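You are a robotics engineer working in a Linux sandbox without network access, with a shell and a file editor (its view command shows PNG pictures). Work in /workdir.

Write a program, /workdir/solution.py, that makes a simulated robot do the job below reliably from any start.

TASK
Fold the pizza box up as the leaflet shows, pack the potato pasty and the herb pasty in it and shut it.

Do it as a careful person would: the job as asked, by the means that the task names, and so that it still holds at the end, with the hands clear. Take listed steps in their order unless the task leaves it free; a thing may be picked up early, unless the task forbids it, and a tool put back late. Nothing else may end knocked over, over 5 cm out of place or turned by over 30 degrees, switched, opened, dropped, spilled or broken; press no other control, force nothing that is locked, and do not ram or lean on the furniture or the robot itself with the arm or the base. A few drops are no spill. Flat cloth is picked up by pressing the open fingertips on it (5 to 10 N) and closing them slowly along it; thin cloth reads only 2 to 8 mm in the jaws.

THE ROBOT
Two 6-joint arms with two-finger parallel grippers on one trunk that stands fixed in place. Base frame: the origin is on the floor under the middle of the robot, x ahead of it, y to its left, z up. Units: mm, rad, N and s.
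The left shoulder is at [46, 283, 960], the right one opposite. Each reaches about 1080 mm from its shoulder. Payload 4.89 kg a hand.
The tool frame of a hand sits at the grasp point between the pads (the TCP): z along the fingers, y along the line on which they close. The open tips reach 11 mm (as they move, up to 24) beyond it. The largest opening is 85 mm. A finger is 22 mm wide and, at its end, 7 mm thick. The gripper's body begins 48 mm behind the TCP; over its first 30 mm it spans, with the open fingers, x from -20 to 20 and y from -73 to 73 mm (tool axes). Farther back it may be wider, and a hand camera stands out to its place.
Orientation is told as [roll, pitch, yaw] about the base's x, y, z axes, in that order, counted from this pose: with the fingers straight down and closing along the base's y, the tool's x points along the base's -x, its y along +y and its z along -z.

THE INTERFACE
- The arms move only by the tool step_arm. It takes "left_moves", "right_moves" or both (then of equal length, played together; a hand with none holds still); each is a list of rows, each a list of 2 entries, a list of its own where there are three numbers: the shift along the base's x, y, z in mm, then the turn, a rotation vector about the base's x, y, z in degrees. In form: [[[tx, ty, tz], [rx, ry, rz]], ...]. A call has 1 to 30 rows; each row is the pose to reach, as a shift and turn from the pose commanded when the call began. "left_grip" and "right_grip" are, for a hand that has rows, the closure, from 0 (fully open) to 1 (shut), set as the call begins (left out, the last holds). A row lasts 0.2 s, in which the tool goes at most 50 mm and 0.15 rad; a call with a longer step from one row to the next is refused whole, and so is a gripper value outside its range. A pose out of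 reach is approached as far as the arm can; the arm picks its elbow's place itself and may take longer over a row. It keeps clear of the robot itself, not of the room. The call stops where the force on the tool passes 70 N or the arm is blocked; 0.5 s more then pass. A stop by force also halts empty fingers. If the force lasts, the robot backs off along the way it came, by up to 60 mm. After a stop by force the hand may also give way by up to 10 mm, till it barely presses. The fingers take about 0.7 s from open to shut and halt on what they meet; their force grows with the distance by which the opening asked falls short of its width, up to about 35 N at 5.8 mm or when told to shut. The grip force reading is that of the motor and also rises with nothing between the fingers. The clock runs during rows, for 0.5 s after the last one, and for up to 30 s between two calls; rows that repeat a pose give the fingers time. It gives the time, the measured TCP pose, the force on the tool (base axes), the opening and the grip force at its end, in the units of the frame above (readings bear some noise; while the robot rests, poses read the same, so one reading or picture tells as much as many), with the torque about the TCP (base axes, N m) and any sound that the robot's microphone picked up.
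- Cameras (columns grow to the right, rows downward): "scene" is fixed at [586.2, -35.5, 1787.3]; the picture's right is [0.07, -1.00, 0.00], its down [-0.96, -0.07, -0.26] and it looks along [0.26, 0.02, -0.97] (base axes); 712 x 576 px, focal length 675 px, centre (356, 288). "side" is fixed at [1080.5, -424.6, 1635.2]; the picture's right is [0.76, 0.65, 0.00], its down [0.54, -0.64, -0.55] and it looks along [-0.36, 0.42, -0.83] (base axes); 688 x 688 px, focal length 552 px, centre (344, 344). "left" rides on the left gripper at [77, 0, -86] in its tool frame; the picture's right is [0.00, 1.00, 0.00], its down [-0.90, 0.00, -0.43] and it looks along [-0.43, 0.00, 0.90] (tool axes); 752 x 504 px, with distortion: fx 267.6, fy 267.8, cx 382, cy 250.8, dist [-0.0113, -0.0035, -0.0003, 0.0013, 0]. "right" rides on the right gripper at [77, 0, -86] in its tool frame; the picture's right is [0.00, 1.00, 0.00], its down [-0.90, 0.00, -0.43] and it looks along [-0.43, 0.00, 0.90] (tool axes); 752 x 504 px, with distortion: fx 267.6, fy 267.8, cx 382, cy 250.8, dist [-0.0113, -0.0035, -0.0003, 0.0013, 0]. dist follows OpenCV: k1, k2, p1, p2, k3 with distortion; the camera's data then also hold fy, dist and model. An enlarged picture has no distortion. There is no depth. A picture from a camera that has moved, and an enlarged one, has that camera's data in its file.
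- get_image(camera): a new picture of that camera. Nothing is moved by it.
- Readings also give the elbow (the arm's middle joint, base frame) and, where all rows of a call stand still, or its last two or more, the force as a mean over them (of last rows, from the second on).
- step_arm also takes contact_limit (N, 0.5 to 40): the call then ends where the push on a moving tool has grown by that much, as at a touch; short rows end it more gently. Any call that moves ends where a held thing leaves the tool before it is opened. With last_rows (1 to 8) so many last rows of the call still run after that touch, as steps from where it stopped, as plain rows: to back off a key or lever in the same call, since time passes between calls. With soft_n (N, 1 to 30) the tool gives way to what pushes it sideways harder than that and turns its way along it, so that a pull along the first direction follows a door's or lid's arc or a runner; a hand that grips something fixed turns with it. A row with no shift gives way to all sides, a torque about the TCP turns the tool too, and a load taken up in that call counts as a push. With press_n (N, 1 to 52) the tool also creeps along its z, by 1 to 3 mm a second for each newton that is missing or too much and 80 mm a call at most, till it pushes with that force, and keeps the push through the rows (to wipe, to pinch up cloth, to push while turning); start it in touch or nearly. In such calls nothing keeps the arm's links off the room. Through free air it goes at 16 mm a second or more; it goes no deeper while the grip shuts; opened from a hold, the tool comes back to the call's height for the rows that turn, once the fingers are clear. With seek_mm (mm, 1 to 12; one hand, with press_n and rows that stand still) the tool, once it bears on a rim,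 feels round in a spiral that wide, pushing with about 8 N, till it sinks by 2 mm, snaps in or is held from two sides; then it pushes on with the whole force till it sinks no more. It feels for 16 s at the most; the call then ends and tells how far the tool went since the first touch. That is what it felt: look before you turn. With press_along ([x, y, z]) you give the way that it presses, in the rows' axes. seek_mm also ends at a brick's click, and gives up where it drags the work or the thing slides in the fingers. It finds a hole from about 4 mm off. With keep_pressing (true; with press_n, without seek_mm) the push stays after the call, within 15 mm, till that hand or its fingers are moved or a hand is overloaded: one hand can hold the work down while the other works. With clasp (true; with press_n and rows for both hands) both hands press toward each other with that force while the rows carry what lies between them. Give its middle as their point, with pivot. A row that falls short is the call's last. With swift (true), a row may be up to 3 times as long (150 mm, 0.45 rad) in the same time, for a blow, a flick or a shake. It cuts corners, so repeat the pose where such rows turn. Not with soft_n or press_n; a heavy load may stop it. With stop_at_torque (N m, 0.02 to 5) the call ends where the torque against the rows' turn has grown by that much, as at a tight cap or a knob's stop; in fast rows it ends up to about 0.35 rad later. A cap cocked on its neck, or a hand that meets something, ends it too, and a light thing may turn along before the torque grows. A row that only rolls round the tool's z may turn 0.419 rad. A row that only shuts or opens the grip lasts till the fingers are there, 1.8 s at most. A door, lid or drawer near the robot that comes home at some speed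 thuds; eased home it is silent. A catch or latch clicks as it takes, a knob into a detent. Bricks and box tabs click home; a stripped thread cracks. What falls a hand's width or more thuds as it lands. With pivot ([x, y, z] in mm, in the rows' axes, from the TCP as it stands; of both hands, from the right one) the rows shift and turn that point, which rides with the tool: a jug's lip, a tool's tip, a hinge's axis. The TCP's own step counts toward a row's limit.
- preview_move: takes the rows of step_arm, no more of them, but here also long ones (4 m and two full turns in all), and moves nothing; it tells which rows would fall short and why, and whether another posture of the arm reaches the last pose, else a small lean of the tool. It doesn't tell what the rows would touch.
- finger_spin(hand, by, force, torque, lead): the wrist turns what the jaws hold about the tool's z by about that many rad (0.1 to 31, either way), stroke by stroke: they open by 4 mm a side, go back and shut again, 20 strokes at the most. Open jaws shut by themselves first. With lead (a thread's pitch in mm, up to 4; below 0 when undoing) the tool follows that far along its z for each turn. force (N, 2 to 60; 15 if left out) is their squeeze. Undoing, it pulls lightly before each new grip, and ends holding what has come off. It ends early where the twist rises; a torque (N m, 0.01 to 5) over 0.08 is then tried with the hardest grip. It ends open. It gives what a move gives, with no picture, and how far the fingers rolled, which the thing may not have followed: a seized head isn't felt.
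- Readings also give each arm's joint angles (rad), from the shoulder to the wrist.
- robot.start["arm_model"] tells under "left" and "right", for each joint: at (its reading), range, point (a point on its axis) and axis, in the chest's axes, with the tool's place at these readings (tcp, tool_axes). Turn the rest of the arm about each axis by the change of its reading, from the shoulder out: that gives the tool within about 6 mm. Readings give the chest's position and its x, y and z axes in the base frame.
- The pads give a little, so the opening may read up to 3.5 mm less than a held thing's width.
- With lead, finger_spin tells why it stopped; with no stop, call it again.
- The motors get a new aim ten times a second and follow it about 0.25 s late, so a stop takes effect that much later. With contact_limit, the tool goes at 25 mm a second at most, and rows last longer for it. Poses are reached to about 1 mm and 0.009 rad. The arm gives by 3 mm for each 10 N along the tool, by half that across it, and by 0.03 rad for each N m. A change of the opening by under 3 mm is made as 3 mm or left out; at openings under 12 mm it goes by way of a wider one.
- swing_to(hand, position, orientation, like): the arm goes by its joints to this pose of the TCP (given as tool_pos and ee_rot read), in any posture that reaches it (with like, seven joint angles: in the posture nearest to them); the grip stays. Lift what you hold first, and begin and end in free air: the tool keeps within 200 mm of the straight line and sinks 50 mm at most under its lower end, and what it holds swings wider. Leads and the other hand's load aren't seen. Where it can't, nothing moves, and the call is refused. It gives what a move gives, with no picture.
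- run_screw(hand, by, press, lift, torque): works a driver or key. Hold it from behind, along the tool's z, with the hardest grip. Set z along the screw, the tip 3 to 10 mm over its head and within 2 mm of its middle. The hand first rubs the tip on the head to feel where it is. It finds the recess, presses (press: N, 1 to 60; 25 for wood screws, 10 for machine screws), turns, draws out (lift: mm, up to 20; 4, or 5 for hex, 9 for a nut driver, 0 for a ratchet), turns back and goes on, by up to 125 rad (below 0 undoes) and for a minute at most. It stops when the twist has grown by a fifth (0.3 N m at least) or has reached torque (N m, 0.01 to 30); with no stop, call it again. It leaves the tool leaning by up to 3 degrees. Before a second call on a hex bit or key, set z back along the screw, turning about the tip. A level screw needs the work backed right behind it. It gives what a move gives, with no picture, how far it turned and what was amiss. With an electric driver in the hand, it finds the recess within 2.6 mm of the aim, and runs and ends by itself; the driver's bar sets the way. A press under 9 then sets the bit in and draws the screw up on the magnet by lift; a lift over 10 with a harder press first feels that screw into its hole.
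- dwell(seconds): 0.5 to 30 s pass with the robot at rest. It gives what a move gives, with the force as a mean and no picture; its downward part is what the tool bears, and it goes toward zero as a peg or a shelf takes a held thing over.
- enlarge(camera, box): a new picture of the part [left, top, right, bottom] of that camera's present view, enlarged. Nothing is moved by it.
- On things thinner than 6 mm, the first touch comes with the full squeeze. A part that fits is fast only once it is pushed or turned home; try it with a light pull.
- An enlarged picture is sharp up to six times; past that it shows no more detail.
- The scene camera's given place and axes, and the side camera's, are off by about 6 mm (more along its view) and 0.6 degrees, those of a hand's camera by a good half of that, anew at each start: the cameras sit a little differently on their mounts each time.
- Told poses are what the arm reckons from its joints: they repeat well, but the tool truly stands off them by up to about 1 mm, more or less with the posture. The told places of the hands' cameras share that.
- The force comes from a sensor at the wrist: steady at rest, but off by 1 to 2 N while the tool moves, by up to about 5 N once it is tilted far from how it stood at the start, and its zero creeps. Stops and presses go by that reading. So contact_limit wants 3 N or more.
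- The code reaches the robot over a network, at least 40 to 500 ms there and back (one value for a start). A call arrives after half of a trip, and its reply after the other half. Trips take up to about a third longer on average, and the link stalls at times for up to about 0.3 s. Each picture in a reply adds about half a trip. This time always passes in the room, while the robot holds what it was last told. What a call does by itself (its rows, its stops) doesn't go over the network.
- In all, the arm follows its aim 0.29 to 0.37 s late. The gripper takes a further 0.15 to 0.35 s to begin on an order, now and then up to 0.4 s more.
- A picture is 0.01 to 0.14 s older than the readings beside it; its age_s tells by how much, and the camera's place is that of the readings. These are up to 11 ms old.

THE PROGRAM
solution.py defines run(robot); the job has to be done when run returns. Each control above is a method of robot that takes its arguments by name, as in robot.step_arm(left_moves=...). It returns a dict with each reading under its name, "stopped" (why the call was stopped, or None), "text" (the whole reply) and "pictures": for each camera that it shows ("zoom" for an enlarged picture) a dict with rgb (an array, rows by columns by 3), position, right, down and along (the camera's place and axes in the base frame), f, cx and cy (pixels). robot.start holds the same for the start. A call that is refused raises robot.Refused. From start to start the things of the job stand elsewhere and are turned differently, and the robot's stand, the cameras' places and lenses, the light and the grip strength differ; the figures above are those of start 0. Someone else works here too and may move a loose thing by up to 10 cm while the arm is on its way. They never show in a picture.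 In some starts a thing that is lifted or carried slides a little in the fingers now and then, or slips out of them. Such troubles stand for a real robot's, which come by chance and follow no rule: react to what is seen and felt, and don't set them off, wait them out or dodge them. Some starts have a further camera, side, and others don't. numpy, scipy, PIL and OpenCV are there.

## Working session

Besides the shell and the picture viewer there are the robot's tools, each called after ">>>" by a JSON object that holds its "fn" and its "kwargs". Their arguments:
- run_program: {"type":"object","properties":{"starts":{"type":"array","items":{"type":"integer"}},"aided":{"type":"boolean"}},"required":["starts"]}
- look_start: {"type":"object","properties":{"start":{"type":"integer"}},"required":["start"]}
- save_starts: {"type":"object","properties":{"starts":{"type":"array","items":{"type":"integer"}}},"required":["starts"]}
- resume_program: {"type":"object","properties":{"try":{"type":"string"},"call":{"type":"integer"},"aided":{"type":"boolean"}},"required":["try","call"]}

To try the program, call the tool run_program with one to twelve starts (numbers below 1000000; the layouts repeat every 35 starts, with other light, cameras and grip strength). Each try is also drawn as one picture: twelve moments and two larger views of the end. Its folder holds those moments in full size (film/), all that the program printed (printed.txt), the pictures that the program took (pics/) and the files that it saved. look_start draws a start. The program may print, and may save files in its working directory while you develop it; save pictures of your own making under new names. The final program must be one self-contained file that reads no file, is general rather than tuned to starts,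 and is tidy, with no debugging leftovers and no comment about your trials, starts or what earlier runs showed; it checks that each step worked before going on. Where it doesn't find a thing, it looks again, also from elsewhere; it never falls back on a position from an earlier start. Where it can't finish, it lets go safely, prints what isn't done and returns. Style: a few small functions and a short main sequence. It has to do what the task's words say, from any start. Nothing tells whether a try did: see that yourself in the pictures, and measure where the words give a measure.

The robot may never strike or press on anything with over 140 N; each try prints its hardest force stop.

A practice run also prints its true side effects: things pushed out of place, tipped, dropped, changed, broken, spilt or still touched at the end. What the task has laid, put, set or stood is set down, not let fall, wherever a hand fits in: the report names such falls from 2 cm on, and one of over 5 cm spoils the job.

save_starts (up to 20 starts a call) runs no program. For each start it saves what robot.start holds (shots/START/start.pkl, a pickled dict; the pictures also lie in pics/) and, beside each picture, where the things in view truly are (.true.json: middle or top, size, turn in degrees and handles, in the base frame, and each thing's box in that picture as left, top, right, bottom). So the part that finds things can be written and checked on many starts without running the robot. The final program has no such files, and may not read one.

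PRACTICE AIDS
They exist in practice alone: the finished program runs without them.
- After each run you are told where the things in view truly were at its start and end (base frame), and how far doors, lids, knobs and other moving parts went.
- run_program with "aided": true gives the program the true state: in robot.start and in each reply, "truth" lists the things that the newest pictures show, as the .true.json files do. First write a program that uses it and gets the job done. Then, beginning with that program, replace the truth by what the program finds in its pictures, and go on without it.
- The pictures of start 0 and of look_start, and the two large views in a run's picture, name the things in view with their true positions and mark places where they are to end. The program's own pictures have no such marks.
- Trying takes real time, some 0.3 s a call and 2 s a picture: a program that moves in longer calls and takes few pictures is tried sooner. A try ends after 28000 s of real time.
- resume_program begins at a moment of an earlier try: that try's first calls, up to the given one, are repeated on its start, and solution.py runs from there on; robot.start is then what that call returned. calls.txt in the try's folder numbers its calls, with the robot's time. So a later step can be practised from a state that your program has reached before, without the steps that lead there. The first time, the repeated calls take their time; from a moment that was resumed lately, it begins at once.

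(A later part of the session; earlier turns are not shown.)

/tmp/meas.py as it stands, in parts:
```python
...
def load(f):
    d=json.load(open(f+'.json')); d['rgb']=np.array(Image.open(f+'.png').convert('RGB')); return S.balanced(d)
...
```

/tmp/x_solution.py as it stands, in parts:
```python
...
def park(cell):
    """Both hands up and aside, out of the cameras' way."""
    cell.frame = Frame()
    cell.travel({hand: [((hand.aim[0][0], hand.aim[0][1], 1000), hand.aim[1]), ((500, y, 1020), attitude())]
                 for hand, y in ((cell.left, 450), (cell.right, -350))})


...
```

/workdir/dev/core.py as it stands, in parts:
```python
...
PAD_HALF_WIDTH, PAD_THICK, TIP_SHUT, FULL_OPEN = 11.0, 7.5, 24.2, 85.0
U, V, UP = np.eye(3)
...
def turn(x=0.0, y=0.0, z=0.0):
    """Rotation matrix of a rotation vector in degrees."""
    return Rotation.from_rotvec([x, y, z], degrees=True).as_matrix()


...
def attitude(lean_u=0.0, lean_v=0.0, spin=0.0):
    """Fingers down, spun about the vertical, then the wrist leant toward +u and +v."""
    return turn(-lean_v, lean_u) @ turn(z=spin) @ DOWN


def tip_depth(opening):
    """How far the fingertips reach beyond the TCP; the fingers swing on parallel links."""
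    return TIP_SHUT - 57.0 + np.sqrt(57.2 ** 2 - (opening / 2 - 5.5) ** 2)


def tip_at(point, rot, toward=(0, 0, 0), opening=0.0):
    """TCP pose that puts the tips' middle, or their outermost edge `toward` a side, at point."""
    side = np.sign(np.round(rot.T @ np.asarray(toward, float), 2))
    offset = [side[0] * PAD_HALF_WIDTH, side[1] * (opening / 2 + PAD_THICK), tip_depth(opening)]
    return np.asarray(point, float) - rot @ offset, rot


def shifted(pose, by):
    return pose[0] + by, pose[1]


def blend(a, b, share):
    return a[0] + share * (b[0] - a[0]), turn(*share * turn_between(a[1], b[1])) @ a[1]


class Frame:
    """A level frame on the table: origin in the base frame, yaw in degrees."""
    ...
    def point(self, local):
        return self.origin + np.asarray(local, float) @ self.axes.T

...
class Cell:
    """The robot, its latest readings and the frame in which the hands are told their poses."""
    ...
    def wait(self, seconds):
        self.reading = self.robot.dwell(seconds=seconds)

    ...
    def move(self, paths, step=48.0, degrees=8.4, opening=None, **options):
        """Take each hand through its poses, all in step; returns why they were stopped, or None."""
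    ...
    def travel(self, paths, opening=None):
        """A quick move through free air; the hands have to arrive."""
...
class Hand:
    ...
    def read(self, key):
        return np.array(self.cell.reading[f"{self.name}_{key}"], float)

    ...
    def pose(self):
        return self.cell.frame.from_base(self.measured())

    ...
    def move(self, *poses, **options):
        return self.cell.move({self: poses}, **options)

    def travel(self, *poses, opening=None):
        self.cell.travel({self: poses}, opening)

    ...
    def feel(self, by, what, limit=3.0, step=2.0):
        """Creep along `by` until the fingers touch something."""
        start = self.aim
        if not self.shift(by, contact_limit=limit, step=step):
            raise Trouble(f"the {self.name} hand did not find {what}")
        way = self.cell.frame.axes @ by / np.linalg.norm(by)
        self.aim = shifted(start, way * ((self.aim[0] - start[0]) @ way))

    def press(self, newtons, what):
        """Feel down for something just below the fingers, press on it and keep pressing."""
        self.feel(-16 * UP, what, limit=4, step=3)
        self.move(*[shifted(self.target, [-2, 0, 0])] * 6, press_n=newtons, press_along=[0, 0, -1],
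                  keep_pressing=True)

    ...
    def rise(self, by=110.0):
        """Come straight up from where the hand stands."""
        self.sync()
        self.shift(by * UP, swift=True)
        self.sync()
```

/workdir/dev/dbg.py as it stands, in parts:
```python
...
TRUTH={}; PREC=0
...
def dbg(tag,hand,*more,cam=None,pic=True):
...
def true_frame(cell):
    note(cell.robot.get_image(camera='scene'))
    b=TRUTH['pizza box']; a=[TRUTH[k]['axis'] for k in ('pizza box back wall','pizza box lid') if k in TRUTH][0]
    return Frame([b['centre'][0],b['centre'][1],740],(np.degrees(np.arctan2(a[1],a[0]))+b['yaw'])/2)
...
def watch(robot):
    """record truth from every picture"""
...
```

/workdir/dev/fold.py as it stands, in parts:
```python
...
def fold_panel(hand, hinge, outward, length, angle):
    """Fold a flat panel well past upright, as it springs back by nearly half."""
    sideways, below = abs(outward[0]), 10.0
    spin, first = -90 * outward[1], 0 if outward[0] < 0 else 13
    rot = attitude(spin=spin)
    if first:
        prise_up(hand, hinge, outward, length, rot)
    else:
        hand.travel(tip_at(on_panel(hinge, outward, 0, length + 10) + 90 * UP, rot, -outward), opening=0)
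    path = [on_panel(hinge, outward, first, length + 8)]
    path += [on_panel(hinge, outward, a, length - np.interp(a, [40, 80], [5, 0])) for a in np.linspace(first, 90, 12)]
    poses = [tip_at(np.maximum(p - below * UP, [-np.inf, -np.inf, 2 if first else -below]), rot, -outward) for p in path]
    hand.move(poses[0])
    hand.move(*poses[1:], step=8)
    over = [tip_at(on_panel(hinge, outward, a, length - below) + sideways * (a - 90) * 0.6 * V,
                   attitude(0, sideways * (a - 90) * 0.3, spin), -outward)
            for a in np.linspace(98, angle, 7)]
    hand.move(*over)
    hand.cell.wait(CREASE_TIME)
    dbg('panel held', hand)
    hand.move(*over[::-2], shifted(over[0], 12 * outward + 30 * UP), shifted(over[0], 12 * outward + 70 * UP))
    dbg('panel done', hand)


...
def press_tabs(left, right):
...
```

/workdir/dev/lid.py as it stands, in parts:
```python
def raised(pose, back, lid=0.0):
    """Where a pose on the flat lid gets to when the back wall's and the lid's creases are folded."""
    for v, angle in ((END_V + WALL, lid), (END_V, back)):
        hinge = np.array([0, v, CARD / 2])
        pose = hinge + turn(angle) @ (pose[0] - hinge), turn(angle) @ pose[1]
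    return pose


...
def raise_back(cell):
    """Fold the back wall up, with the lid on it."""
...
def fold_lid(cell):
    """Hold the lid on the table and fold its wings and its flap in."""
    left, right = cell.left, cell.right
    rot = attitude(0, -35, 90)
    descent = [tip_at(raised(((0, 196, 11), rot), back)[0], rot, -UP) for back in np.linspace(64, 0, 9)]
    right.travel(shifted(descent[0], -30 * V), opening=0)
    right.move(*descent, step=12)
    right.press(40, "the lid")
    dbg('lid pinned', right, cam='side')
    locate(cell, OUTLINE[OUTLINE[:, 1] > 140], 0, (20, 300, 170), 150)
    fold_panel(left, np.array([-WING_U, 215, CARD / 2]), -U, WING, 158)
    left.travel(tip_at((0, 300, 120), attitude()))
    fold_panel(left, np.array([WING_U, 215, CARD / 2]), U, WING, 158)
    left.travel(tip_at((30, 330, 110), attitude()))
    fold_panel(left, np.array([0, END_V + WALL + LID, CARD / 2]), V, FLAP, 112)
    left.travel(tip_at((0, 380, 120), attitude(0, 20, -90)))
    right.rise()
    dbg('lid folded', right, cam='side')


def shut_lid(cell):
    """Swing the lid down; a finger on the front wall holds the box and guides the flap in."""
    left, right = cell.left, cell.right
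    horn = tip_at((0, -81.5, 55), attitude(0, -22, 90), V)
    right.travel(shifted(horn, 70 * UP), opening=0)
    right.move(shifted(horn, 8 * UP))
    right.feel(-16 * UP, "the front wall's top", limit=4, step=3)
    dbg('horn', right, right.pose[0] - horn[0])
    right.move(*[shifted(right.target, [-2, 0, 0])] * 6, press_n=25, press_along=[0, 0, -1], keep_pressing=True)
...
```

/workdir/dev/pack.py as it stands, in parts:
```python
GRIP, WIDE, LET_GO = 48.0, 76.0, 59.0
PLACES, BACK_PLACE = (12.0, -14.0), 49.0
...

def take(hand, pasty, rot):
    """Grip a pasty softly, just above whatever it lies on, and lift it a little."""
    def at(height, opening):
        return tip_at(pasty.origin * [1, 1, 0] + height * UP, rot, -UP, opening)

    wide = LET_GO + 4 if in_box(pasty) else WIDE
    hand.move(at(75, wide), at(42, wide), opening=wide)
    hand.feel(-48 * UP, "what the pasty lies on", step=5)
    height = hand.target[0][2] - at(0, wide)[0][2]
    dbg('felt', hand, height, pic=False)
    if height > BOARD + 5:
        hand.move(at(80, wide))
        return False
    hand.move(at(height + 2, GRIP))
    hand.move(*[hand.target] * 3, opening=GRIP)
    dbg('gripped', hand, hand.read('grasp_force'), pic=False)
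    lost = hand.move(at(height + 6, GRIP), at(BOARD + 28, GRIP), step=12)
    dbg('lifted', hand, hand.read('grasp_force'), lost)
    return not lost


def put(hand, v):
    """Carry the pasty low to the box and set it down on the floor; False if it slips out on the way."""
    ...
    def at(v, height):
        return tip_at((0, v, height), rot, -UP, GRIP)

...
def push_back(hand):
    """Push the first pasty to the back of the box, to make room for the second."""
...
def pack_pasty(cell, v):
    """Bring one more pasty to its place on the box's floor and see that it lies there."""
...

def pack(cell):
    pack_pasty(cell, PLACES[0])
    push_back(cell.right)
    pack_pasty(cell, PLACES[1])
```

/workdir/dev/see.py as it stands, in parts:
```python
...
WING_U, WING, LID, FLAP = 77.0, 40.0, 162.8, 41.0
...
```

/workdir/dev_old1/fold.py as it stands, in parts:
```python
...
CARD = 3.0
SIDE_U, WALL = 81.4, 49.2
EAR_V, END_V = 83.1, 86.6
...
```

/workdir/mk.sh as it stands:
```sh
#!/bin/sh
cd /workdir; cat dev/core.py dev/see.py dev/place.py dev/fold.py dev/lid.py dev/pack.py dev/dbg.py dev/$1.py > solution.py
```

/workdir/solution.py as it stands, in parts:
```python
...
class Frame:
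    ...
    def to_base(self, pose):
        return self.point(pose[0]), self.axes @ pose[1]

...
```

```bash
cd /workdir; ls runs | tail -12; cat runs/032_start0/printed.txt | cut -c1-220; echo; cat runs/030_start0/printed.txt | cut -c1-200; ls -la --time-style=full-iso runs/033*/printed.txt runs/032*/printed.txt; cat runs/033_start0/printed.txt | cut -c1-200
```

```text
024_start0
025_start0
026_start0
027_start0
028_start0
029_start0
030_start0
031_start0
032_start0
033_start0
033_start10
033_start7
375s held: e=[-2.3 -0.5  2.6] F=[-1.   0.8  2.9] w=0.0 box [ 1  9 38] 0 tilt25 Ls=90.0 Rs=90.2 Lbe=91.8 Rbe=89.9 F=89.4 T=93.3 B=25.1 Lw=90.1 Rw=90.3 flap=163.6
380s refolded: e=[-0.2 -0.6  0.7] F=[-0.9 -1.2  0.7] w=0.0 box [1 0 1] 0 Ls=90.0 Rs=90.2 Lbe=91.8 Rbe=89.9 F=89.4 T=93.3 B=27.9 Lw=90.1 Rw=90.3 flap=95.4
385s horn: e=[0.5 0.  0. ] F=[0.3 0.9 1.1] w=0.0 box [0 0 1] 0 Ls=90.0 Rs=90.2 Lbe=91.8 Rbe=89.9 F=89.4 T=93.3 I=85.8 B=27.9 Lw=90.1 Rw=90.3 flap=95.4 [ 0.5  0.  -1.2]
392s upright: e=[-1.5 -0.3  2.5] F=[-0.2 -0.5  1.1] w=0.0 box [0 0 2] 0 Ls=90.0 Rs=90.2 Lbe=91.8 Rbe=89.9 F=89.5 T=93.3 I=85.9 B=84.8 lid=6.5 Lw=90.1 Rw=90.3 flap=95.4 [-1.3 -0.3 24.4]
395s lid 32: e=[-1.5  0.5  2.4] F=[-0.6 -0.1  1.4] w=0.0 box [0 0 2] 0 Ls=90.0 Rs=90.2 Rbe=90.1 F=89.5 T=93.3 I=85.9 B=90.5 lid=30.0 Lw=90.1 Rw=90.3 flap=95.4 [-1.1 -1.1 25. ]
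398s lid 56: e=[-1.1 -0.1  2.1] F=[-1.6 -0.6  1.9] w=0.0 box [0 0 2] 0 Ls=90.0 Rs=90.2 Rbe=90.1 F=89.5 T=93.3 I=85.9 B=90.5 lid=54.3 Lw=90.1 Rw=90.3 flap=95.3 [-0.8 -0.7 24.7]
400s lid 72: e=[-0.7 -0.7  2.1] F=[-0.9 -0.3  1.4] w=0.0 box [0 0 2] 0 Ls=90.0 Rs=90.2 Rbe=90.1 F=89.5 T=93.3 I=85.9 B=90.5 lid=70.3 Lw=90.1 Rw=90.3 flap=95.3 [-1.4 -0.7 25.1]
402s lid 83: e=[-0.9 -0.6  2. ] F=[-0.7 -1.5  2.4] w=0.0 box [0 0 2] 0 Ls=90.0 Rs=90.2 Rbe=90.1 F=89.5 T=93.3 I=85.9 B=90.5 lid=81.3 Lw=90.1 Rw=90.3 flap=95.8 [-1.1 -0.7 25. ]
404s horn out: e=[-0.9 -0.6  1.5] F=[-1.  -1.   2.3] w=0.0 box [ 0 -7  1] 0 Ls=90.0 Rs=90.2 Rbe=90.1 F=89.4 T=93.3 I=85.9 B=90.3 lid=81.2 Lw=90.1 Rw=90.3 flap=95.6
406s down: e=[-0.8 -0.8  1.4] F=[-1.1 -1.9  2.1] w=0.0 box [ 0 -7  1] 0 Ls=90.0 Rs=90.2 Rbe=90.1 F=89.4 T=93.3 I=85.9 B=90.5 lid=87.4 Lw=90.1 Rw=90.3 flap=95.3
408s pressed: e=[-0.8 -0.7 -4.4] F=[-0.3 -1.7  2. ] w=0.0 box [ 0 -7  1] 0 Ls=90.0 Rs=90.2 Rbe=90.1 F=89.4 T=93.3 I=85.9 B=90.5 lid=90.1 Lw=90.1 Rw=90.3 flap=95.2
411s pressed: e=[-0.7 -0.4 -8.8] F=[-4.  -1.4 15.6] w=0.0 box [ 0 -7  1] 0 Ls=90.0 Rs=90.2 Rbe=90.1 F=89.4 T=93.3 I=85.9 B=90.5 lid=91.9 Lw=90.1 Rw=90.3 flap=95.3
414s pressed: e=[-0.7 -0.3 -9.1] F=[-7.2 -2.  29.6] w=0.0 box [ 0 -7  1] 0 Ls=90.0 Rs=90.2 Rbe=90.1 F=89.4 T=93.3 I=85.9 B=90.5 lid=91.9 Lw=90.1 Rw=90.3 flap=95.8
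416s pressed: e=[-0.4 -0.3 -9.6] F=[-11.1  -2.1  43.8] w=0.0 box [ 0 -7  1] 0 Ls=90.0 Rs=90.2 Rbe=90.1 F=89.4 T=93.3 I=85.9 B=90.6 lid=91.9 Lw=90.1 Rw=90.3 flap=96.5
418s released: e=[0. 0. 0.] F=[-1.2 -1.3  0.6] w=0.0 box [ 0 -7  2] 0 Ls=90.0 Rs=90.2 Rbe=89.2 F=89.4 T=93.3 I=85.9 B=82.8 lid=63.7 Lw=90.1 Rw=90.3 flap=94.5
423s later: e=[-0.  -0.3  0.2] F=[-1.3 -1.3  0.6] w=0.0 box [ 0 -7  1] 0 Ls=90.0 Rs=90.2 Rbe=89.2 F=89.4 T=93.3 I=85.9 B=82.8 lid=63.7 Lw=90.0 Rw=90.2 flap=94.5

  230s EXTRA ["stopped in row 5 (left hand)=the force on the tool changed by as much as was asked; the commanded pose now lies on the row's line, as far along as the tool got"] []
  234s EXTRA ['heard=click, click'] ['heard: click, click']
234s eased: e=[ 0.3 -0.1 -0.4] F=[-0.4  0.1  1. ] w=16.0 box [1 0 2] 1 Ls=90 Rs=90 Lfe=90 Rfe=90 Lbe=92 Rbe=90 F=90 T=95 I=85 [-13.5   1.8  49.2]
238s front done: e=[ 0.8  0.3 -0.8] F=[-0.3  0.9  0.5] w=50.0 box [1 0 2] 1 Ls=90 Rs=90 Rfe=90 Lbe=92 Rbe=90 F=90 T=95 I=85
  246s EXTRA ["stopped in row 6 (right hand)=the force on the tool changed by as much as was asked; the commanded pose now lies on the row's line, as far along as the tool got"] []
252s slid: e=[ 1.   3.2 -2.1] F=[-5.1  6.3 46.2] w=0.0 box [1 4 1] 1 Ls=90 Rs=90 Lfe=90 Rfe=90 Lbe=92 Rbe=90 F=89 T=93 I=86
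260s back lifted: e=[-1.5  1.6 -1.9] F=[-6.7  1.8 -4. ] w=0.0 box [2 3 1] 1 Ls=90 Rs=90 Lfe=90 Rfe=90 Lbe=92 Rbe=90 F=89 T=93 I=86 B=90 lid=4 Lw=5
267s back let go: e=[ 1.9  0.3 -0.6] F=[-0.2 -0.2  0.5] w=0.0 box [1 1 1] 1 Ls=90 Rs=90 Lfe=90 Rfe=90 Lbe=92 Rbe=90 F=89 T=93 I=86 B=30 Lw=2
  275s EXTRA ["stopped in row 6 (right hand)=the force on the tool changed by as much as was asked; the commanded pose now lies on the row's line, as far along as the tool got"] []
277s lid pinned: e=[ 2.  -0.5 -0.9] F=[-4.3 -4.  40.3] w=0.0 box [ 1 10 39] 1 tilt26 Ls=90 Rs=90 Lbe=92 Rbe=90 F=89 T=93 I=86 B=26 Lw=2
280s blank [635.2  99.  740. ] 0.6 mount [-0.  0. -0. -0. -0. -0.] len 295.0 edge None true ([636.0, 108.0, 779.0], 1.0)
294s panel held: e=[1.1 0.1 1.4] F=[-1.7 -3.1  4.5] w=0.0 box [ 1  9 39] 0 tilt26 Ls=90 Rs=90 Lbe=92 Rbe=90 F=89 T=93 I=86 B=26 Lw=155
296s panel done: e=[1.1 0.1 0.2] F=[-1.  -0.8  0.4] w=0.0 box [ 1  9 39] 0 tilt26 Ls=90 Rs=90 Lbe=92 Rbe=90 F=89 T=93 I=86 B=26 Lw=90
  304s EXTRA ["stopped in row 7 (left hand)=the force on the tool changed by as much as was asked; the commanded pose now lies on the row's line, as far along as the tool got"] []
  306s EXTRA ["stopped in row 7 (left hand)=the force on the tool changed by as much as was asked; the commanded pose now lies on the row's line, as far along as the tool got"] []
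308s squeezed: e=[5.7 0.3 2. ] F=[15.2 -2.3  0.6] w=0.0   [ 2.3 -0.  -2.9]
312s prised: e=[5.4 0.6 3.3] F=[15.9 -2.3  4.1] w=0.0 box [ 1  9 39] 0 tilt26 Ls=90 Rs=90 Lbe=92 Rbe=90 F=89 T=93 I=86 B=26 Lw=90 Rw=33 True
324s panel held: e=[0.9 0.4 1.8] F=[ 1.2 -2.9  4. ] w=0.0 box [ 1  9 39] 0 tilt26 Ls=90 Rs=90 Lbe=92 Rbe=90 F=89 T=93 I=86 B=26 Lw=90 Rw=155
326s panel done: e=[-0.2  0.7  0.1] F=[-0.6  0.   0.4] w=0.0 box [ 1  9 39] 0 tilt26 Ls=90 Rs=90 Lbe=92 Rbe=90 F=89 T=93 I=86 B=26 Lw=90 Rw=90
  332s EXTRA ["stopped in row 6 (left hand)=the force on the tool changed by as much as was asked; the commanded pose now lies on the row's line, as far along as the tool got"] []
  334s EXTRA ["stopped in row 8 (left hand)=the force on the tool changed by as much as was asked; the commanded pose now lies on the row's line, as far along as the tool got"] []
336s squeezed: e=[0.2 5.6 2.1] F=[-1.8 15.2  5. ] w=0.0   [-0.  -0.1 -2.6]
340s prised: e=[0.2 5.8 2.1] F=[-3.  16.7  6.2] w=0.0 box [ 1  9 39] 0 tilt26 Ls=90 Rs=90 Lbe=92 Rbe=90 F=89 T=93 I=86 B=26 Lw=90 Rw=90 flap=33 True
352s panel held: e=[0.4 0.5 0.1] F=[-1.5  3.2  0.6] w=0.0 box [ 1  9 39] 0 tilt26 Ls=90 Rs=90 Lbe=92 Rbe=90 F=89 T=93 I=86 B=26 Lw=90 Rw=90 flap=110
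354s panel done: e=[-0.1 -0.3 -0.2] F=[-0.2 -0.1  0.3] w=0.0 box [ 1  9 39] 0 tilt26 Ls=90 Rs=90 Lbe=92 Rbe=90 F=89 T=93 I=86 B=26 Lw=90 Rw=90 flap=63
358s lid folded: e=[0. 0. 0.] F=[ 0.6  1.5 -0.4] w=0.0 box [1 0 1] 0 Ls=90 Rs=90 Lbe=92 Rbe=90 F=89 T=93 I=86 B=28 Lw=90 Rw=90 flap=63
-rw-r--r-- 1 agent agent 2670 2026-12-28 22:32:06.197284136 +0000 runs/032_start0/printed.txt
-rw-r--r-- 1 agent agent 1271 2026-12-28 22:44:05.693314483 +0000 runs/033_start0/printed.txt
-rw-r--r-- 1 agent agent 1349 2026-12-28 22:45:22.021317702 +0000 runs/033_start10/printed.txt
-rw-r--r-- 1 agent agent 1495 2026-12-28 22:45:24.437317804 +0000 runs/033_start7/printed.txt
2s see  [ 876 -250] 75 s0.14 (p err [ 9 10  0] 0) [ 970 -282] 65 s0.10 (h err [ 4 10  0] -1)
4s see  [ 870 -244] 75 s0.17 (p err [5 2 0] 0) [ 962 -278] 65 s0.12 (h err [4 1 0] -1)
lean 0.0
9s felt: e=[ 0.4 -0.6  0. ] F=[ 0.5 -1.1  2.1] w=76.4   12.129945825397627
12s gripped: e=[0.2 0.5 0.6] F=[-0.8 -0.7  3.7] w=52.1   7.0
14s lifted: e=[-0.1  0.2  0.3] F=[ 0.5 -0.8 -1.4] w=52.1 box [145 -62   1] 4  6.5 None
18s shaken: e=[-0.5  0.3 -0.2] F=[ 0.2 -1.  -0.2] w=52.1 box [145 -62   1] 4  6.6
23s down: e=[0. 0. 0.] F=[ 0.1 -0.9  0.5] w=49.1 box [145 -62   2] 4  [ 167.7 -169.4   36.6]
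27s see  [ 832 -138] 40 s0.19 (p err [ 0 11 -9] 0) [ 970 -282] 65 s0.10 (h err [ 5 10  0] 0)
30s see  [ 830 -150] 45 s0.15 (p err [11 18 -9] 5) [ 962 -280] 65 s0.13 (h err [7 2 0] 0)
32s see  [ 830 -144] 40 s0.15 (p err [ 5 14 -9] 0) [ 962 -276] 65 s0.13 (h err [3 0 0] 0)
lean 0.0
36s felt: e=[-0.7 -2.6  0. ] F=[ 0.3 -0.7  1.6] w=76.0   12.629945825397627
39s gripped: e=[-1.1 -2.5  0.4] F=[-0.4 -0.7  1.7] w=49.1   5.9
41s lifted: e=[-1.1 -2.6 -0.3] F=[-0.7 -0.7 -0.8] w=49.1 box [145 -62   2] 4  6.0 None
45s shaken: e=[-1.5 -2.3 -0.2] F=[-0.1 -0.4 -0.3] w=49.1 box [145 -62   2] 4  5.7
48s down: e=[0. 0. 0.] F=[-0.5 -0.3  1.9] w=48.7 box [145 -62   2] 4  [ 319.5 -378.3   36.3]
```

```bash
cd /workdir; cat dev/mock.py; cat shots/0/pics/000_scene.true.json | python3 -c "
import json,sys
for t in json.load(sys.stdin): print({k:v for k,v in t.items() if k!='box'})" | cut -c1-330
```

```text
"""kinematic mock: python3 dev/mock.py x0 y0 [x0 y0 ...]; calls solution.mock_run(robot, frame)"""
import sys,pickle,numpy as np,traceback,importlib.util
from scipy.spatial.transform import Rotation as Rot
from scipy.spatial import cKDTree
import os; DEPTH=int(os.environ.get('D',2))
R0=np.diag([-1.,1,-1]); ST=pickle.load(open('/workdir/shots/0/start.pkl','rb'))
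def rod(a,t):
    K=np.array([[0,-a[2],a[1]],[a[2],0,-a[0]],[-a[1],a[0],0]]); return np.eye(3)+np.sin(t)*K+(1-np.cos(t))*K@K
class Arm:
    def __init__(s,h):
        m=ST['arm_model'][h]; k=[0,1,3,4,5,6]
        s.q0=np.array(m['at'])[k]; s.P=np.array(m['point'])[k]+[0,0,960]; s.A=np.array(m['axis'])[k]; s.A/=np.linalg.norm(s.A,axis=1)[:,None]
        s.rng=np.array(m['range'])[k]; s.t=np.array(m['tcp'])+[0,0,960]; s.R=Rot.from_matrix(np.array(m['tool_axes']).T).as_matrix(); s.q=s.q0.copy(); s.w=85.
        s.p,s.Q,_,_=s.fk(s.q)
    def fk(s,q):
        R=np.eye(3); t=np.zeros(3); P=[];A=[]
        for i in range(6):
            P.append(R@s.P[i]+t); A.append(R@s.A[i]); r=rod(s.A[i],q[i]-s.q0[i]); t=t+R@(s.P[i]-r@s.P[i]); R=R@r
        return R@s.t+t,R@s.R,np.array(P),np.array(A)
    def ik(s,p,Q):
        q=s.q.copy()
        for _ in range(40):
            t,R,P,A=s.fk(q); e=np.r_[(p-t)/300,Rot.from_matrix(Q@R.T).as_rotvec()]
            if np.abs(e).max()<1e-4: break
            J=np.vstack([np.cross(A,t-P).T/300,A.T]); d=np.linalg.solve(J.T@J+1e-4*np.eye(6),J.T@e); q=np.clip(q+d*min(1,.3/np.abs(d).max()),s.rng[:,0],s.rng[:,1])
        s.q=q; s.p,s.Q=p,Q; return np.abs(e).max()*300
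    def spheres(s):
        t,R,P,A=s.fk(s.q); h=s.w/2; d=24.2-57+np.sqrt(57.2**2-(h-5.5)**2); L=[]
        for g in(1,-1):
            for x in(-7,0,7):
                for z in(4,12): L.append((x,g*(h+3.7),d-z,4))
                for z in(24,34): L.append((x,g*(h+7),d-z,7))
            for k in(0,.5,1):
                for x in(-8,8): L.append((x,g*((h+24)*(1-k)+(55+h/6)*k),(d-52)*(1-k)+(-66-h/2)*k,9))
        L+=[(0,0,-68,20),(0,0,-105,38),(0,0,-140,40),(0,0,-180,42),(0,0,-215,45),(0,0,-255,48),(80,10,-97,20),(80,-10,-97,20),(55,0,-110,14)]
        L=np.array(L,float); S=[np.c_[L[:,:3]@R.T+t,L[:,3]]]
        w2=P[4]; w1=P[3]; ax=A[3]*np.sign(A[3]@(w1-w2))
        for a,b,r in((P[5],w2,45),(w2-A[4]*45,w2+A[4]*45,45),(w2,w1+ax*15,45),(w1,P[2]+ax*((w1-P[2])@ax),42)):
            S.append(np.array([[*(a+(b-a)*k),r] for k in np.linspace(0,1,int(np.linalg.norm(b-a)/25)+2)]))
        return np.vstack(S)
class Robot:
    class Refused(Exception): pass
    def __init__(s): s.a={h:Arm(h) for h in('left','right')}; s.t=0; s.log={}; s.start=s.reply()
    def reply(s,stopped=None):
        r={'t':s.t,'stopped':stopped,'text':'','pictures':{},'arm_model':ST['arm_model'],'chest position':[0,0,960.],'chest axes':np.eye(3).tolist()}
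        for h,a in s.a.items():
            r.update({h+'_tool_pos':a.p,h+'_ee_rot':Rot.from_matrix(a.Q@R0.T).as_euler('xyz'),h+"_wrist_force":np.random.randn(3)*30,h+'_gripper_width':a.w,h+'_grasp_force':0,h+'_joint angles':np.insert(a.q,2,0)})
        return r
    def dwell(s,seconds): s.t+=seconds; return s.reply()
    def get_image(s,camera): return s.reply()
    def step_arm(s,**k):
        st=[f for f in traceback.extract_stack() if f.filename.endswith('solution.py')]
        st=[f for f in st if f.name not in('move','travel','shift','feel','rise','pin','<module>')][:DEPTH]
        key=' '.join(str(f.lineno) for f in st)+' '+((st[-1].line or '')[:50] if st else '')
        g=s.log.setdefault(key,dict(err=0,elbow=9,lim=9,gap=999,low=999,w2=9,t=0)); t0=s.t; stop=None
        hs=[h for h in s.a if h+'_moves' in k]; base={h:(s.a[h].p,s.a[h].Q) for h in hs}; n=len(k[hs[0]+'_moves']); assert n<=30
        if 'contact_limit' in k: n=max(1,n//2); stop='stopped'
        for i in range(n):
            for h in hs:
                a=s.a[h]
                if h+'_grip' in k: a.w=85*(1-k[h+'_grip'])
                d,r=k[h+'_moves'][i]; p=base[h][0]+d; Q=Rot.from_rotvec(r,degrees=True).as_matrix()@base[h][1]; f=3 if k.get('swift') else 1
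                assert np.linalg.norm(p-a.p)<=50*f and Rot.from_matrix(Q@a.Q.T).magnitude()<=.15*f
                g['err']=max(g['err'],a.ik(p,Q),100*(a.q[2]>2.74)*a.q[2]); g['elbow']=min(g['elbow'],a.q[2]); g['w2']=min(g['w2'],abs(np.sin(a.q[4])))
                g['lim']=min(g['lim'],np.minimum(a.q-a.rng[:,0],a.rng[:,1]-a.q)[[0,1,3,4,5]].min())
            A,B=s.a['left'].spheres(),s.a['right'].spheres()
            g['gap']=min(g['gap'],(np.linalg.norm(A[:,None,:3]-B[None,:,:3],axis=2)-A[:,None,3]-B[None,:,3]).min())
            for h in hs: S=(A if h=='left' else B)[24+12:]; g['low']=min(g['low'],(S[:,2]-S[:,3]).min()-740)
            s.t+=.2
        s.t+=.8; g['t']+=s.t-t0; return s.reply(stop)
if __name__=='__main__':
    sp=importlib.util.spec_from_file_location('solution','/workdir/solution.py'); S=importlib.util.module_from_spec(sp); sp.loader.exec_module(S)
    S.dbg=lambda *a,**k:None; S.check=lambda *a,**k:None
    v=list(map(float,sys.argv[1:])); logs=[]
    for x,y in zip(v[::2],v[1::2]):
        r=Robot(); S.true_frame=lambda c:S.Frame([x,y,740],0); S.mock_run(r); logs.append(r.log)
    for k in logs[0]:
        print(f"{k[:60]:60}",' | '.join((f"ERR{g['err']:.0f} " if g['err']>.5 else '')+f"el{g['elbow']:.2f} lim{g['lim']:.1f} s{g['w2']:.1f} gap{g['gap']:.0f} low{g['low']:.0f}" for g in (l[k] for l in logs)),f"{logs[0][k]['t']:.0f}s")Traceback (most recent call last):
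  File "<string>", line 3, in <module>
    for t in json.load(sys.stdin): print({k:v for k,v in t.items() if k!='box'})
                                                         ^^^^^^^
AttributeError: 'str' object has no attribute 'items'
```

```bash
cd /workdir
python3 - <<'E'
import re
s=open('dev/lid.py').read()
s=s[:s.index('def shut_lid')]
s=s.replace("-U, WING, 158)","-U, WING, 102)").replace(" U, WING, 158)"," U, WING, 102)").replace("FLAP, 112)","FLAP, 170)")
s=s.replace('''"""Hold the lid on the table and fold its wings and its flap in."""''','''"""Fold the flap so far that it stays square, the wings less: their spring will hold the lid shut."""''')
s+='''def on_lid(ajar, u, along, depth):
    """Point `along` the lid from its hinge and `depth` below it, with the back wall upright."""
    return np.array([u, END_V, CARD / 2 + WALL]) + turn(-ajar) @ [0, -along, -depth]


def straddling(point, rot):
    """TCP pose that puts the leading corner of the nearer of two parted fingers at a point."""
    return point - rot @ [-PAD_HALF_WIDTH, -STRADDLE / 2, tip_depth(STRADDLE)], rot


def over_lid(ajar, u):
    """One finger on top of the lid at u, the other lower down, beside the far wing."""
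    return straddling(on_lid(ajar, u, PUSH_AT, -CARD / 2), attitude(18, -9, -116))


def beside_wing(ajar, u):
    return tip_at(on_lid(ajar, u, PUSH_AT - 5, 25), attitude(-12, -22), U)


def swing_lid(cell):
    """Bring the lid over the box, until its wings are just above the side walls."""
    left, right = cell.left, cell.right
    rot, end = attitude(0, 20, -90), np.array([63, END_V + WALL + LID, 0])
    steady = tip_at((0, -81.5, WALL + 14), attitude(0, -22, 90), V)
    path = [straddling(raised((end, rot), back)[0] + 18 * rot[:, 2], rot) for back in np.linspace(12, 68, 9)]
    path += [straddling(raised((end - 18 * V, rot), back)[0], rot) for back in (75, 82, 90)]
    for share in np.linspace(0, 1, 6)[1:]:
        path.append(straddling(on_lid(90 - share * (90 - WINGS_CLEAR), 63, LID - 18 - share * (LID - 18 - PUSH_AT), -CARD / 2),
                               blend(path[0], over_lid(0, 0), share)[1]))
    right.travel(shifted(steady, 70 * UP), opening=0)
    right.move(steady)
    right.press(20, "the front wall's top")
    left.travel(shifted(path[0], [0, 40, 130]), shifted(path[0], 30 * V), opening=STRADDLE)
    left.move(*path)
    dbg('swung', left, right.force, cam='side')
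    right.rise(30)


def shut_lid(cell):
    """Push both wings in, guide them between the side walls and press the lid down."""
    left, right = cell.left, cell.right
    swing_lid(cell)
    right.travel(shifted(beside_wing(WINGS_CLEAR, -125), -80 * V), beside_wing(WINGS_CLEAR, -112))
    dbg('beside', right, left.force, cam='side')
    cell.move({left: [over_lid(WINGS_CLEAR, 58), over_lid(WINGS_CLEAR, 33)],
               right: [beside_wing(WINGS_CLEAR, -100), beside_wing(WINGS_CLEAR, -75.5)]}, step=6)
    dbg('wings in', left, left.force, right.force, cam='side')
    arc = np.linspace(WINGS_CLEAR, 28, 11)[1:]
    cell.move({left: [over_lid(a, 33) for a in arc], right: [beside_wing(a, -75.5) for a in arc]})
    dbg('lowered', left, left.force, right.force, cam='side')
    cell.move({left: [over_lid(28, 55)], right: [beside_wing(28, -98)]}, step=8)
    dbg('wings free', left, left.force, right.force, cam='side')
    left.move(*[over_lid(a, 55) for a in np.linspace(28, 2, 11)[1:]])
    dbg('down', left, cam='side')
    left.rise(60)
    dbg('released', left, cam='side')
    cell.wait(10)
    dbg('later', left, cam='side')
    left.travel(tip_at((50, 250, 200), attitude(0, 0, -90)))
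    top = tip_at((0, -66, WALL + 14), attitude(), -UP)
    right.travel(shifted(right.target, 60 * UP), shifted(top, 50 * UP))
    right.move(top, step=15)
    right.feel(-20 * UP, "the lid", limit=10, step=2)
    dbg('pressed', right, right.pose[0] - top[0], cam='side')
    right.rise(60)
    dbg('released', right, cam='side')


def push_onto_table(cell):
    """Slide the box off the table's edge."""
    hand = cell.right
    start = tip_at((-SIDE_U - 12, 12, 14), attitude(-12), U)
    hand.travel(shifted(start, [-10, 0, 100]))
    hand.move(start)
    hand.move(shifted(start, 65 * U), shifted(start, 55 * U), step=10)
    hand.rise()
    dbg('pushed', hand, cam='side')
'''
s="STRADDLE, PUSH_AT, WINGS_CLEAR = 50.0, 125.0, 59.0\n\n\n"+s.lstrip('\n')
open('dev/lid.py','w').write(s+'\n\n')
s=open('dev/fold.py').read()
s=s.replace("np.linspace(98, angle, 7)","np.linspace(min(98, angle - 10), angle, 7)")
open('dev/fold.py','w').write(s)
s=open('dev/pack.py').read()
s=s.replace('''    hand.move(*[hand.target] * 3, opening=GRIP)
    dbg('gripped', hand, hand.read('grasp_force'), pic=False)
    lost =''','''    if not grip_softly(hand):
        hand.move(hand.target, opening=wide)
        hand.move(at(80, wide))
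        return False
    lost =''')
s=s.replace('''def take(hand''','''def grip_softly(hand):
    """Close a little further each time, until the jaws just hold; soft food takes a dent from a hard grip."""
    for opening in np.arange(GRIP + 3, GRIP - 7, -1.5):
        hand.move(*[hand.target] * 3, opening=opening)
        dbg('gripped', hand, opening, hand.read('grasp_force'), pic=False)
        if hand.read("gripper_width") > opening + 0.8:
            return True
        hand.move(hand.target, opening=opening + 4)
    return False


def take(hand''')
s=s.replace('''def pack(cell):
    pack_pasty(cell, PLACES[0])
    push_back(cell.right)
    pack_pasty(cell, PLACES[1])
''','''def pack(cell):
    """The right hand packs both pasties while the left one steadies the box by a side wall."""
    left = cell.left
    steady = tip_at((SIDE_U, 62, WALL + 9), attitude(15, 25, -90), -UP)
    left.travel(shifted(left.target, 90 * UP), shifted(steady, [0, 0, 130]), opening=0)
    left.move(steady)
    left.press(12, "the side wall's top")
    dbg('steady', left, cam='side')
    pack_pasty(cell, PLACES[0])
    push_back(cell.right)
    dbg('pushed back', cell.right, TRUTH.get('herb pasty'))
    pack_pasty(cell, PLACES[1])
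    left.rise(150)
''')
open('dev/pack.py','w').write(s)
E
cat > dev/t9.py <<'E'
def mock_run(robot):
    cell=Cell(robot); cell.frame=true_frame(cell)
    left,right=cell.left,cell.right
    left.travel(tip_at((0, 380, 120), attitude(0, 20, -90)))
    steady = tip_at((SIDE_U, 62, WALL + 9), attitude(15, 25, -90), -UP)
    left.travel(shifted(left.target, 90 * UP), shifted(steady, [0, 0, 130]), opening=0)
    left.move(steady)
    for lean in (0,35):
        right.travel(((100,-300,50),attitude(-lean)),opening=50)
        put(right,12)
        right.travel((np.array([0,12,23])-130*attitude()[:,2],attitude()),opening=85)
    push_back(right)
    left.rise(150)
    shut_lid(cell); push_onto_table(cell)
def main(robot):
    global PREC
    cell=Cell(watch(robot)); cell.frame=Frame([634.2,169.7,740],0.87); cell.edge=579.6
    cell.left.mount_error=np.array([2.7,.8,3.2,.3,.1,0])
    press_tabs(cell.left,cell.right)
    raise_back(cell); fold_lid(cell)
    try: pack(cell)
    except Trouble as e:
        print('TROUBLE',e); cell.right.rise(); cell.left.rise(150)
    PREC=1
    shut_lid(cell); push_onto_table(cell)
    park(cell); cell.wait(20); dbg('end',cell.left,cam='side')
E
./mk.sh t9; D=3 python3 dev/mock.py 616 100 735 100
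```

```text
1055 left.travel(tip_at((0, 380, 120), attitude(0, 20,       el1.82 lim1.0 s1.0 gap478 low186 | el1.48 lim1.0 s0.9 gap478 low186 2s
1057 left.travel(shifted(left.target, 90 * UP), shifted      el1.31 lim1.0 s0.9 gap457 low231 | el0.75 lim1.0 s0.9 gap500 low231 2s
1058 left.move(steady)                                       el1.36 lim1.2 s0.9 gap468 low115 | el0.83 lim1.0 s0.9 gap507 low115 1s
1060 right.travel(((100,-300,50),attitude(-lean)),openi      el1.40 lim1.2 s1.0 gap70 low64 | el1.00 lim1.0 s1.0 gap70 low64 4s
1061 945 lost = hand.move(*path, step=30) or "left the tool  el1.23 lim1.0 s0.9 gap22 low45 | el0.77 lim0.8 s0.9 gap22 low45 11s
1061 947 hand.move(*[shifted(hand.target, UP)] * 2, opening  el1.26 lim1.0 s0.9 gap33 low46 | el0.81 lim0.8 s0.9 gap33 low46 2s
1061 948 hand.rise(90)                                       el1.21 lim1.0 s0.9 gap21 low91 | el0.74 lim0.9 s0.9 gap21 low91 2s
1062 right.travel((np.array([0,12,23])-130*attitude()[:      el1.17 lim1.1 s1.0 gap29 low170 | el0.69 lim0.9 s1.0 gap29 low170 2s
1063 955 hand.travel(shifted(start, 70 * UP), opening=0)     el1.35 lim1.2 s1.0 gap56 low148 | el0.92 lim1.0 s1.0 gap56 low148 1s
1063 956 hand.move(shifted(start, 25 * UP))                  el1.38 lim1.2 s1.0 gap56 low103 | el0.96 lim0.9 s1.0 gap56 low103 1s
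1063 957 hand.move(start, end, shifted(end, -6 * V), step=1  el1.25 lim1.1 s1.0 gap30 low78 | el0.80 lim0.8 s1.0 gap30 low78 3s
1063 958 hand.rise()                                         el1.19 lim1.1 s1.0 gap25 low115 | el0.72 lim0.9 s1.0 gap25 low115 1s
1064 left.rise(150)                                          el1.28 lim1.3 s0.9 gap25 low152 | el0.70 lim1.0 s0.9 gap25 low152 2s
1065 790 778 right.travel(shifted(steady, 70 * UP), opening= el1.32 lim1.3 s0.9 gap58 low190 | el0.90 lim1.0 s0.9 gap58 low190 2s
1065 790 779 right.move(steady)                              el1.69 lim1.3 s0.9 gap159 low121 | el1.31 lim1.1 s0.9 gap159 low121 1s
1065 790 780 right.press(20, "the front wall's top")         el1.71 lim1.3 s0.9 gap165 low113 | el1.33 lim1.1 s0.9 gap165 low113 3s
1065 790 781 left.travel(shifted(path[0], [0, 40, 130]), shi el1.37 lim1.1 s0.9 gap215 low87 | el0.85 lim1.1 s0.9 gap215 low87 2s
1065 790 782 left.move(*path)                                el0.95 lim1.1 s0.9 gap122 low87 | ERR817 el0.03 lim0.0 s0.9 gap109 low-160 4s
1065 790 784 right.rise(30)                                  el1.70 lim1.4 s0.9 gap120 low143 | el1.32 lim1.2 s0.9 gap118 low143 1s
1065 791 right.travel(shifted(beside_wing(WINGS_CLEAR, -125  el1.78 lim1.4 s0.9 gap138 low150 | el1.43 lim1.2 s0.9 gap35 low150 2s
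1065 793 cell.move({left: [over_lid(WINGS_CLEAR, 58), over_  el0.96 lim1.1 s1.0 gap103 low205 | ERR816 el0.03 lim0.0 s1.0 gap36 low-160 2s
1065 797 cell.move({left: [over_lid(a, 33) for a in arc], r  el1.04 lim1.1 s1.0 gap104 low149 | ERR815 el0.03 lim0.0 s1.0 gap41 low-160 3s
1065 799 cell.move({left: [over_lid(28, 55)], right: [besid  el0.95 lim1.1 s1.0 gap116 low149 | ERR812 el0.03 lim0.0 s1.0 gap41 low-160 1s
1065 801 left.move(*[over_lid(a, 55) for a in np.linspace(2  el0.94 lim1.0 s1.0 gap121 low112 | ERR809 el0.03 lim0.0 s1.0 gap33 low-160 3s
1065 803 left.rise(60)                                       el0.90 lim1.0 s1.0 gap129 low142 | ERR803 el0.03 lim0.0 s1.0 gap32 low-160 1s
1065 807 left.travel(tip_at((50, 250, 200), attitude(0, 0,   el1.13 lim1.2 s1.0 gap146 low192 | ERR914 el0.03 lim0.0 s1.0 gap40 low-160 2s
1065 809 right.travel(shifted(right.target, 60 * UP), shift  el1.40 lim1.3 s1.0 gap219 low185 | el0.98 lim1.1 s1.0 gap299 low185 1s
1065 810 right.move(top, step=15)                            el1.41 lim1.2 s1.0 gap220 low135 | el1.00 lim1.0 s1.0 gap349 low135 2s
1065 811 right.feel(-20 * UP, "the lid", limit=10, step=2)   el1.44 lim1.2 s1.0 gap226 low125 | el1.03 lim1.0 s1.0 gap361 low125 2s
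1065 813 right.rise(60)                                      el1.40 lim1.3 s1.0 gap219 low155 | el0.98 lim1.1 s1.0 gap346 low155 1s
1065 821 hand.travel(shifted(start, [-10, 0, 100]))          el1.50 lim1.3 s1.0 gap157 low182 | el1.14 lim1.1 s1.0 gap214 low182 1s
1065 822 hand.move(start)                                    el1.64 lim1.2 s1.0 gap168 low82 | el1.37 lim1.1 s1.0 gap229 low82 1s
1065 823 hand.move(shifted(start, 65 * U), shifted(start, 5  el1.52 lim1.2 s1.0 gap190 low82 | el1.18 lim1.0 s1.0 gap247 low82 2s
1065 824 hand.rise()                                         el1.48 lim1.2 s1.0 gap141 low119 | el1.15 lim1.1 s1.0 gap254 low119 1s
```

```bash
cd /workdir; cat > /tmp/a.py <<'E'
import sys; sys.path.insert(0,'dev'); sys.path.insert(0,'.')
import numpy as np, mock, solution as S
from solution import *
np.set_printoptions(precision=2,suppress=True)
for lu,lv,sp in [(18,-9,-116),(9,-14,-118),(6,-12,-120),(4,-14,-120),(0,-14,-120),(6,-8,-120),(3,-10,-122),(8,-4,-118)]:
    rot=attitude(lu,lv,sp); out=[]
    for phi in (59,45,28,2):
        n=turn(-phi)@-UP; d=turn(-phi)@-V
        a=mock.Arm('left'); els=[]
        p,Q=S.Frame([738,95,740],0).to_base(straddling(on_lid(phi,63 if phi>50 else 55,125,-1.5),rot))
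        for k in np.linspace(0,1,15): e=a.ik(*blend((a.p,a.Q),(p,Q),k))
        out.append(f"phi{phi} zn{rot[:,2]@n:.2f} yn{rot[:,1]@n:.2f} yd{rot[:,1]@d:.2f} yu{rot[0,1]:.2f} el{a.q[2]:.2f}{'!' if e>.5 else ''}")
    print((lu,lv,sp),' | '.join(out))
E
python3 /tmp/a.py
```

```text
(18, -9, -116) phi59 zn0.35 yn0.53 yd-0.08 yu0.84 el0.03! | phi45 zn0.56 yn0.53 yd0.05 yu0.84 el0.03! | phi28 zn0.76 yn0.50 yd0.20 yu0.84 el0.03! | phi2 zn0.93 yn0.36 yd0.40 yu0.84 el0.03!
(9, -14, -118) phi59 zn0.29 yn0.50 yd0.01 yu0.86 el0.31 | phi45 zn0.51 yn0.49 yd0.13 yu0.86 el0.33 | phi28 zn0.73 yn0.43 yd0.27 yu0.86 el0.27 | phi2 zn0.95 yn0.27 yd0.43 yu0.86 el0.30
(6, -12, -120) phi59 zn0.32 yn0.51 yd0.08 yu0.86 el0.51 | phi45 zn0.54 yn0.48 yd0.20 yu0.86 el0.52 | phi28 zn0.76 yn0.40 yd0.33 yu0.86 el0.49 | phi2 zn0.96 yn0.21 yd0.47 yu0.86 el0.51
(4, -14, -120) phi59 zn0.29 yn0.50 yd0.09 yu0.86 el0.56 | phi45 zn0.51 yn0.47 yd0.21 yu0.86 el0.57 | phi28 zn0.74 yn0.38 yd0.34 yu0.86 el0.53 | phi2 zn0.96 yn0.20 yd0.47 yu0.86 el0.55
(0, -14, -120) phi59 zn0.29 yn0.48 yd0.15 yu0.87 el0.70 | phi45 zn0.52 yn0.43 yd0.26 yu0.87 el0.70 | phi28 zn0.74 yn0.33 yd0.37 yu0.87 el0.67 | phi2 zn0.96 yn0.14 yd0.48 yu0.87 el0.68
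(6, -8, -120) phi59 zn0.39 yn0.50 yd0.11 yu0.86 el0.57 | phi45 zn0.60 yn0.46 yd0.23 yu0.86 el0.59 | phi28 zn0.80 yn0.37 yd0.36 yu0.86 el0.56 | phi2 zn0.98 yn0.18 yd0.48 yu0.86 el0.58
(3, -10, -122) phi59 zn0.36 yn0.51 yd0.15 yu0.84 el0.65 | phi45 zn0.57 yn0.46 yd0.27 yu0.84 el0.66 | phi28 zn0.79 yn0.36 yd0.39 yu0.84 el0.64 | phi2 zn0.98 yn0.15 yd0.51 yu0.84 el0.65
(8, -4, -118) phi59 zn0.45 yn0.48 yd0.11 yu0.87 el0.56 | phi45 zn0.65 yn0.44 yd0.22 yu0.87 el0.58 | phi28 zn0.84 yn0.36 yd0.34 yu0.87 el0.56 | phi2 zn0.98 yn0.17 yd0.46 yu0.87 el0.58
```

```bash
cd /workdir; python3 - <<'E'
s=open('dev/lid.py').read()
s=s.replace("50.0, 125.0, 59.0","50.0, 116.0, 59.0").replace("attitude(18, -9, -116)","attitude(8, -6, -118)")
s=s.replace("np.linspace(WINGS_CLEAR, 28, 11)","np.linspace(WINGS_CLEAR, 33, 11)").replace("over_lid(28, 55)","over_lid(33, 55)").replace("beside_wing(28, -98)","beside_wing(33, -98)").replace("np.linspace(28, 2, 11)","np.linspace(33, 2, 11)").replace("PUSH_AT - 5, 25","PUSH_AT + 4, 25")
s=s.replace("over_lid(WINGS_CLEAR, 33)","over_lid(WINGS_CLEAR, 32)").replace("over_lid(a, 33)","over_lid(a, 32)")
open('dev/lid.py','w').write(s)
for f in ('dev/pack.py','dev/t9.py'):
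    s=open(f).read()
    s=s.replace("tip_at((SIDE_U, 62, WALL + 9), attitude(15, 25, -90), -UP)","tip_at((SIDE_U, 66, WALL + 14), attitude(12, 30, -135))")
    open(f,'w').write(s)
E
./mk.sh t9; D=3 python3 dev/mock.py 616 100 740 95 | cut -c1-150 | head -22
```

```text
1055 left.travel(tip_at((0, 380, 120), attitude(0, 20,       el1.82 lim1.0 s1.0 gap478 low186 | el1.47 lim1.1 s0.9 gap477 low186 2s
1057 left.travel(shifted(left.target, 90 * UP), shifted      el1.38 lim0.6 s0.9 gap472 low231 | el0.82 lim0.6 s0.9 gap515 low231 2s
1058 left.move(steady)                                       el1.43 lim0.6 s0.9 gap482 low104 | el0.89 lim0.6 s0.9 gap528 low104 1s
1060 right.travel(((100,-300,50),attitude(-lean)),openi      el1.40 lim1.2 s1.0 gap100 low64 | el0.99 lim1.0 s1.0 gap100 low64 4s
1061 945 lost = hand.move(*path, step=30) or "left the tool  el1.23 lim1.0 s0.9 gap51 low45 | el0.77 lim0.8 s0.9 gap51 low45 11s
1061 947 hand.move(*[shifted(hand.target, UP)] * 2, opening  el1.26 lim1.0 s0.9 gap51 low46 | el0.81 lim0.8 s0.9 gap51 low46 2s
1061 948 hand.rise(90)                                       el1.21 lim1.0 s0.9 gap54 low91 | el0.73 lim0.9 s0.9 gap54 low91 2s
1062 right.travel((np.array([0,12,23])-130*attitude()[:      el1.17 lim1.1 s1.0 gap67 low170 | el0.68 lim0.9 s1.0 gap67 low170 2s
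1063 955 hand.travel(shifted(start, 70 * UP), opening=0)     el1.35 lim1.2 s1.0 gap100 low148 | el0.92 lim1.0 s1.0 gap100 low148 1s
1063 956 hand.move(shifted(start, 25 * UP))                  el1.38 lim1.2 s1.0 gap80 low103 | el0.95 lim0.9 s1.0 gap80 low103 1s
1063 957 hand.move(start, end, shifted(end, -6 * V), step=1  el1.25 lim1.1 s1.0 gap52 low78 | el0.79 lim0.8 s1.0 gap52 low78 3s
1063 958 hand.rise()                                         el1.19 lim1.1 s1.0 gap59 low115 | el0.71 lim0.9 s1.0 gap59 low115 1s
1064 left.rise(150)                                          el1.35 lim0.6 s0.9 gap54 low142 | el0.78 lim0.6 s0.9 gap54 low142 2s
1065 790 778 right.travel(shifted(steady, 70 * UP), opening= el1.32 lim1.3 s0.9 gap75 low190 | el0.89 lim1.0 s0.9 gap75 low190 2s
1065 790 779 right.move(steady)                              el1.69 lim1.3 s0.9 gap173 low121 | el1.30 lim1.1 s0.9 gap173 low121 1s
1065 790 780 right.press(20, "the front wall's top")         el1.71 lim1.3 s0.9 gap180 low113 | el1.32 lim1.1 s0.9 gap180 low113 3s
1065 790 781 left.travel(shifted(path[0], [0, 40, 130]), shi el1.45 lim0.7 s0.9 gap239 low87 | el0.93 lim0.8 s0.9 gap239 low87 2s
1065 790 782 left.move(*path)                                el1.20 lim1.2 s0.9 gap124 low87 | el0.54 lim0.9 s0.9 gap124 low87 4s
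1065 790 784 right.rise(30)                                  el1.70 lim1.4 s0.9 gap120 low143 | el1.31 lim1.2 s0.9 gap120 low143 1s
1065 791 right.travel(shifted(beside_wing(WINGS_CLEAR, -125  el1.78 lim1.4 s0.9 gap119 low150 | el1.42 lim1.2 s0.9 gap116 low150 2s
1065 793 cell.move({left: [over_lid(WINGS_CLEAR, 58), over_  el1.21 lim1.3 s1.0 gap75 low205 | el0.56 lim0.9 s1.0 gap71 low205 2s
1065 797 cell.move({left: [over_lid(a, 32) for a in arc], r  el1.28 lim1.3 s1.0 gap76 low159 | el0.71 lim0.9 s1.0 gap71 low159 3s
```

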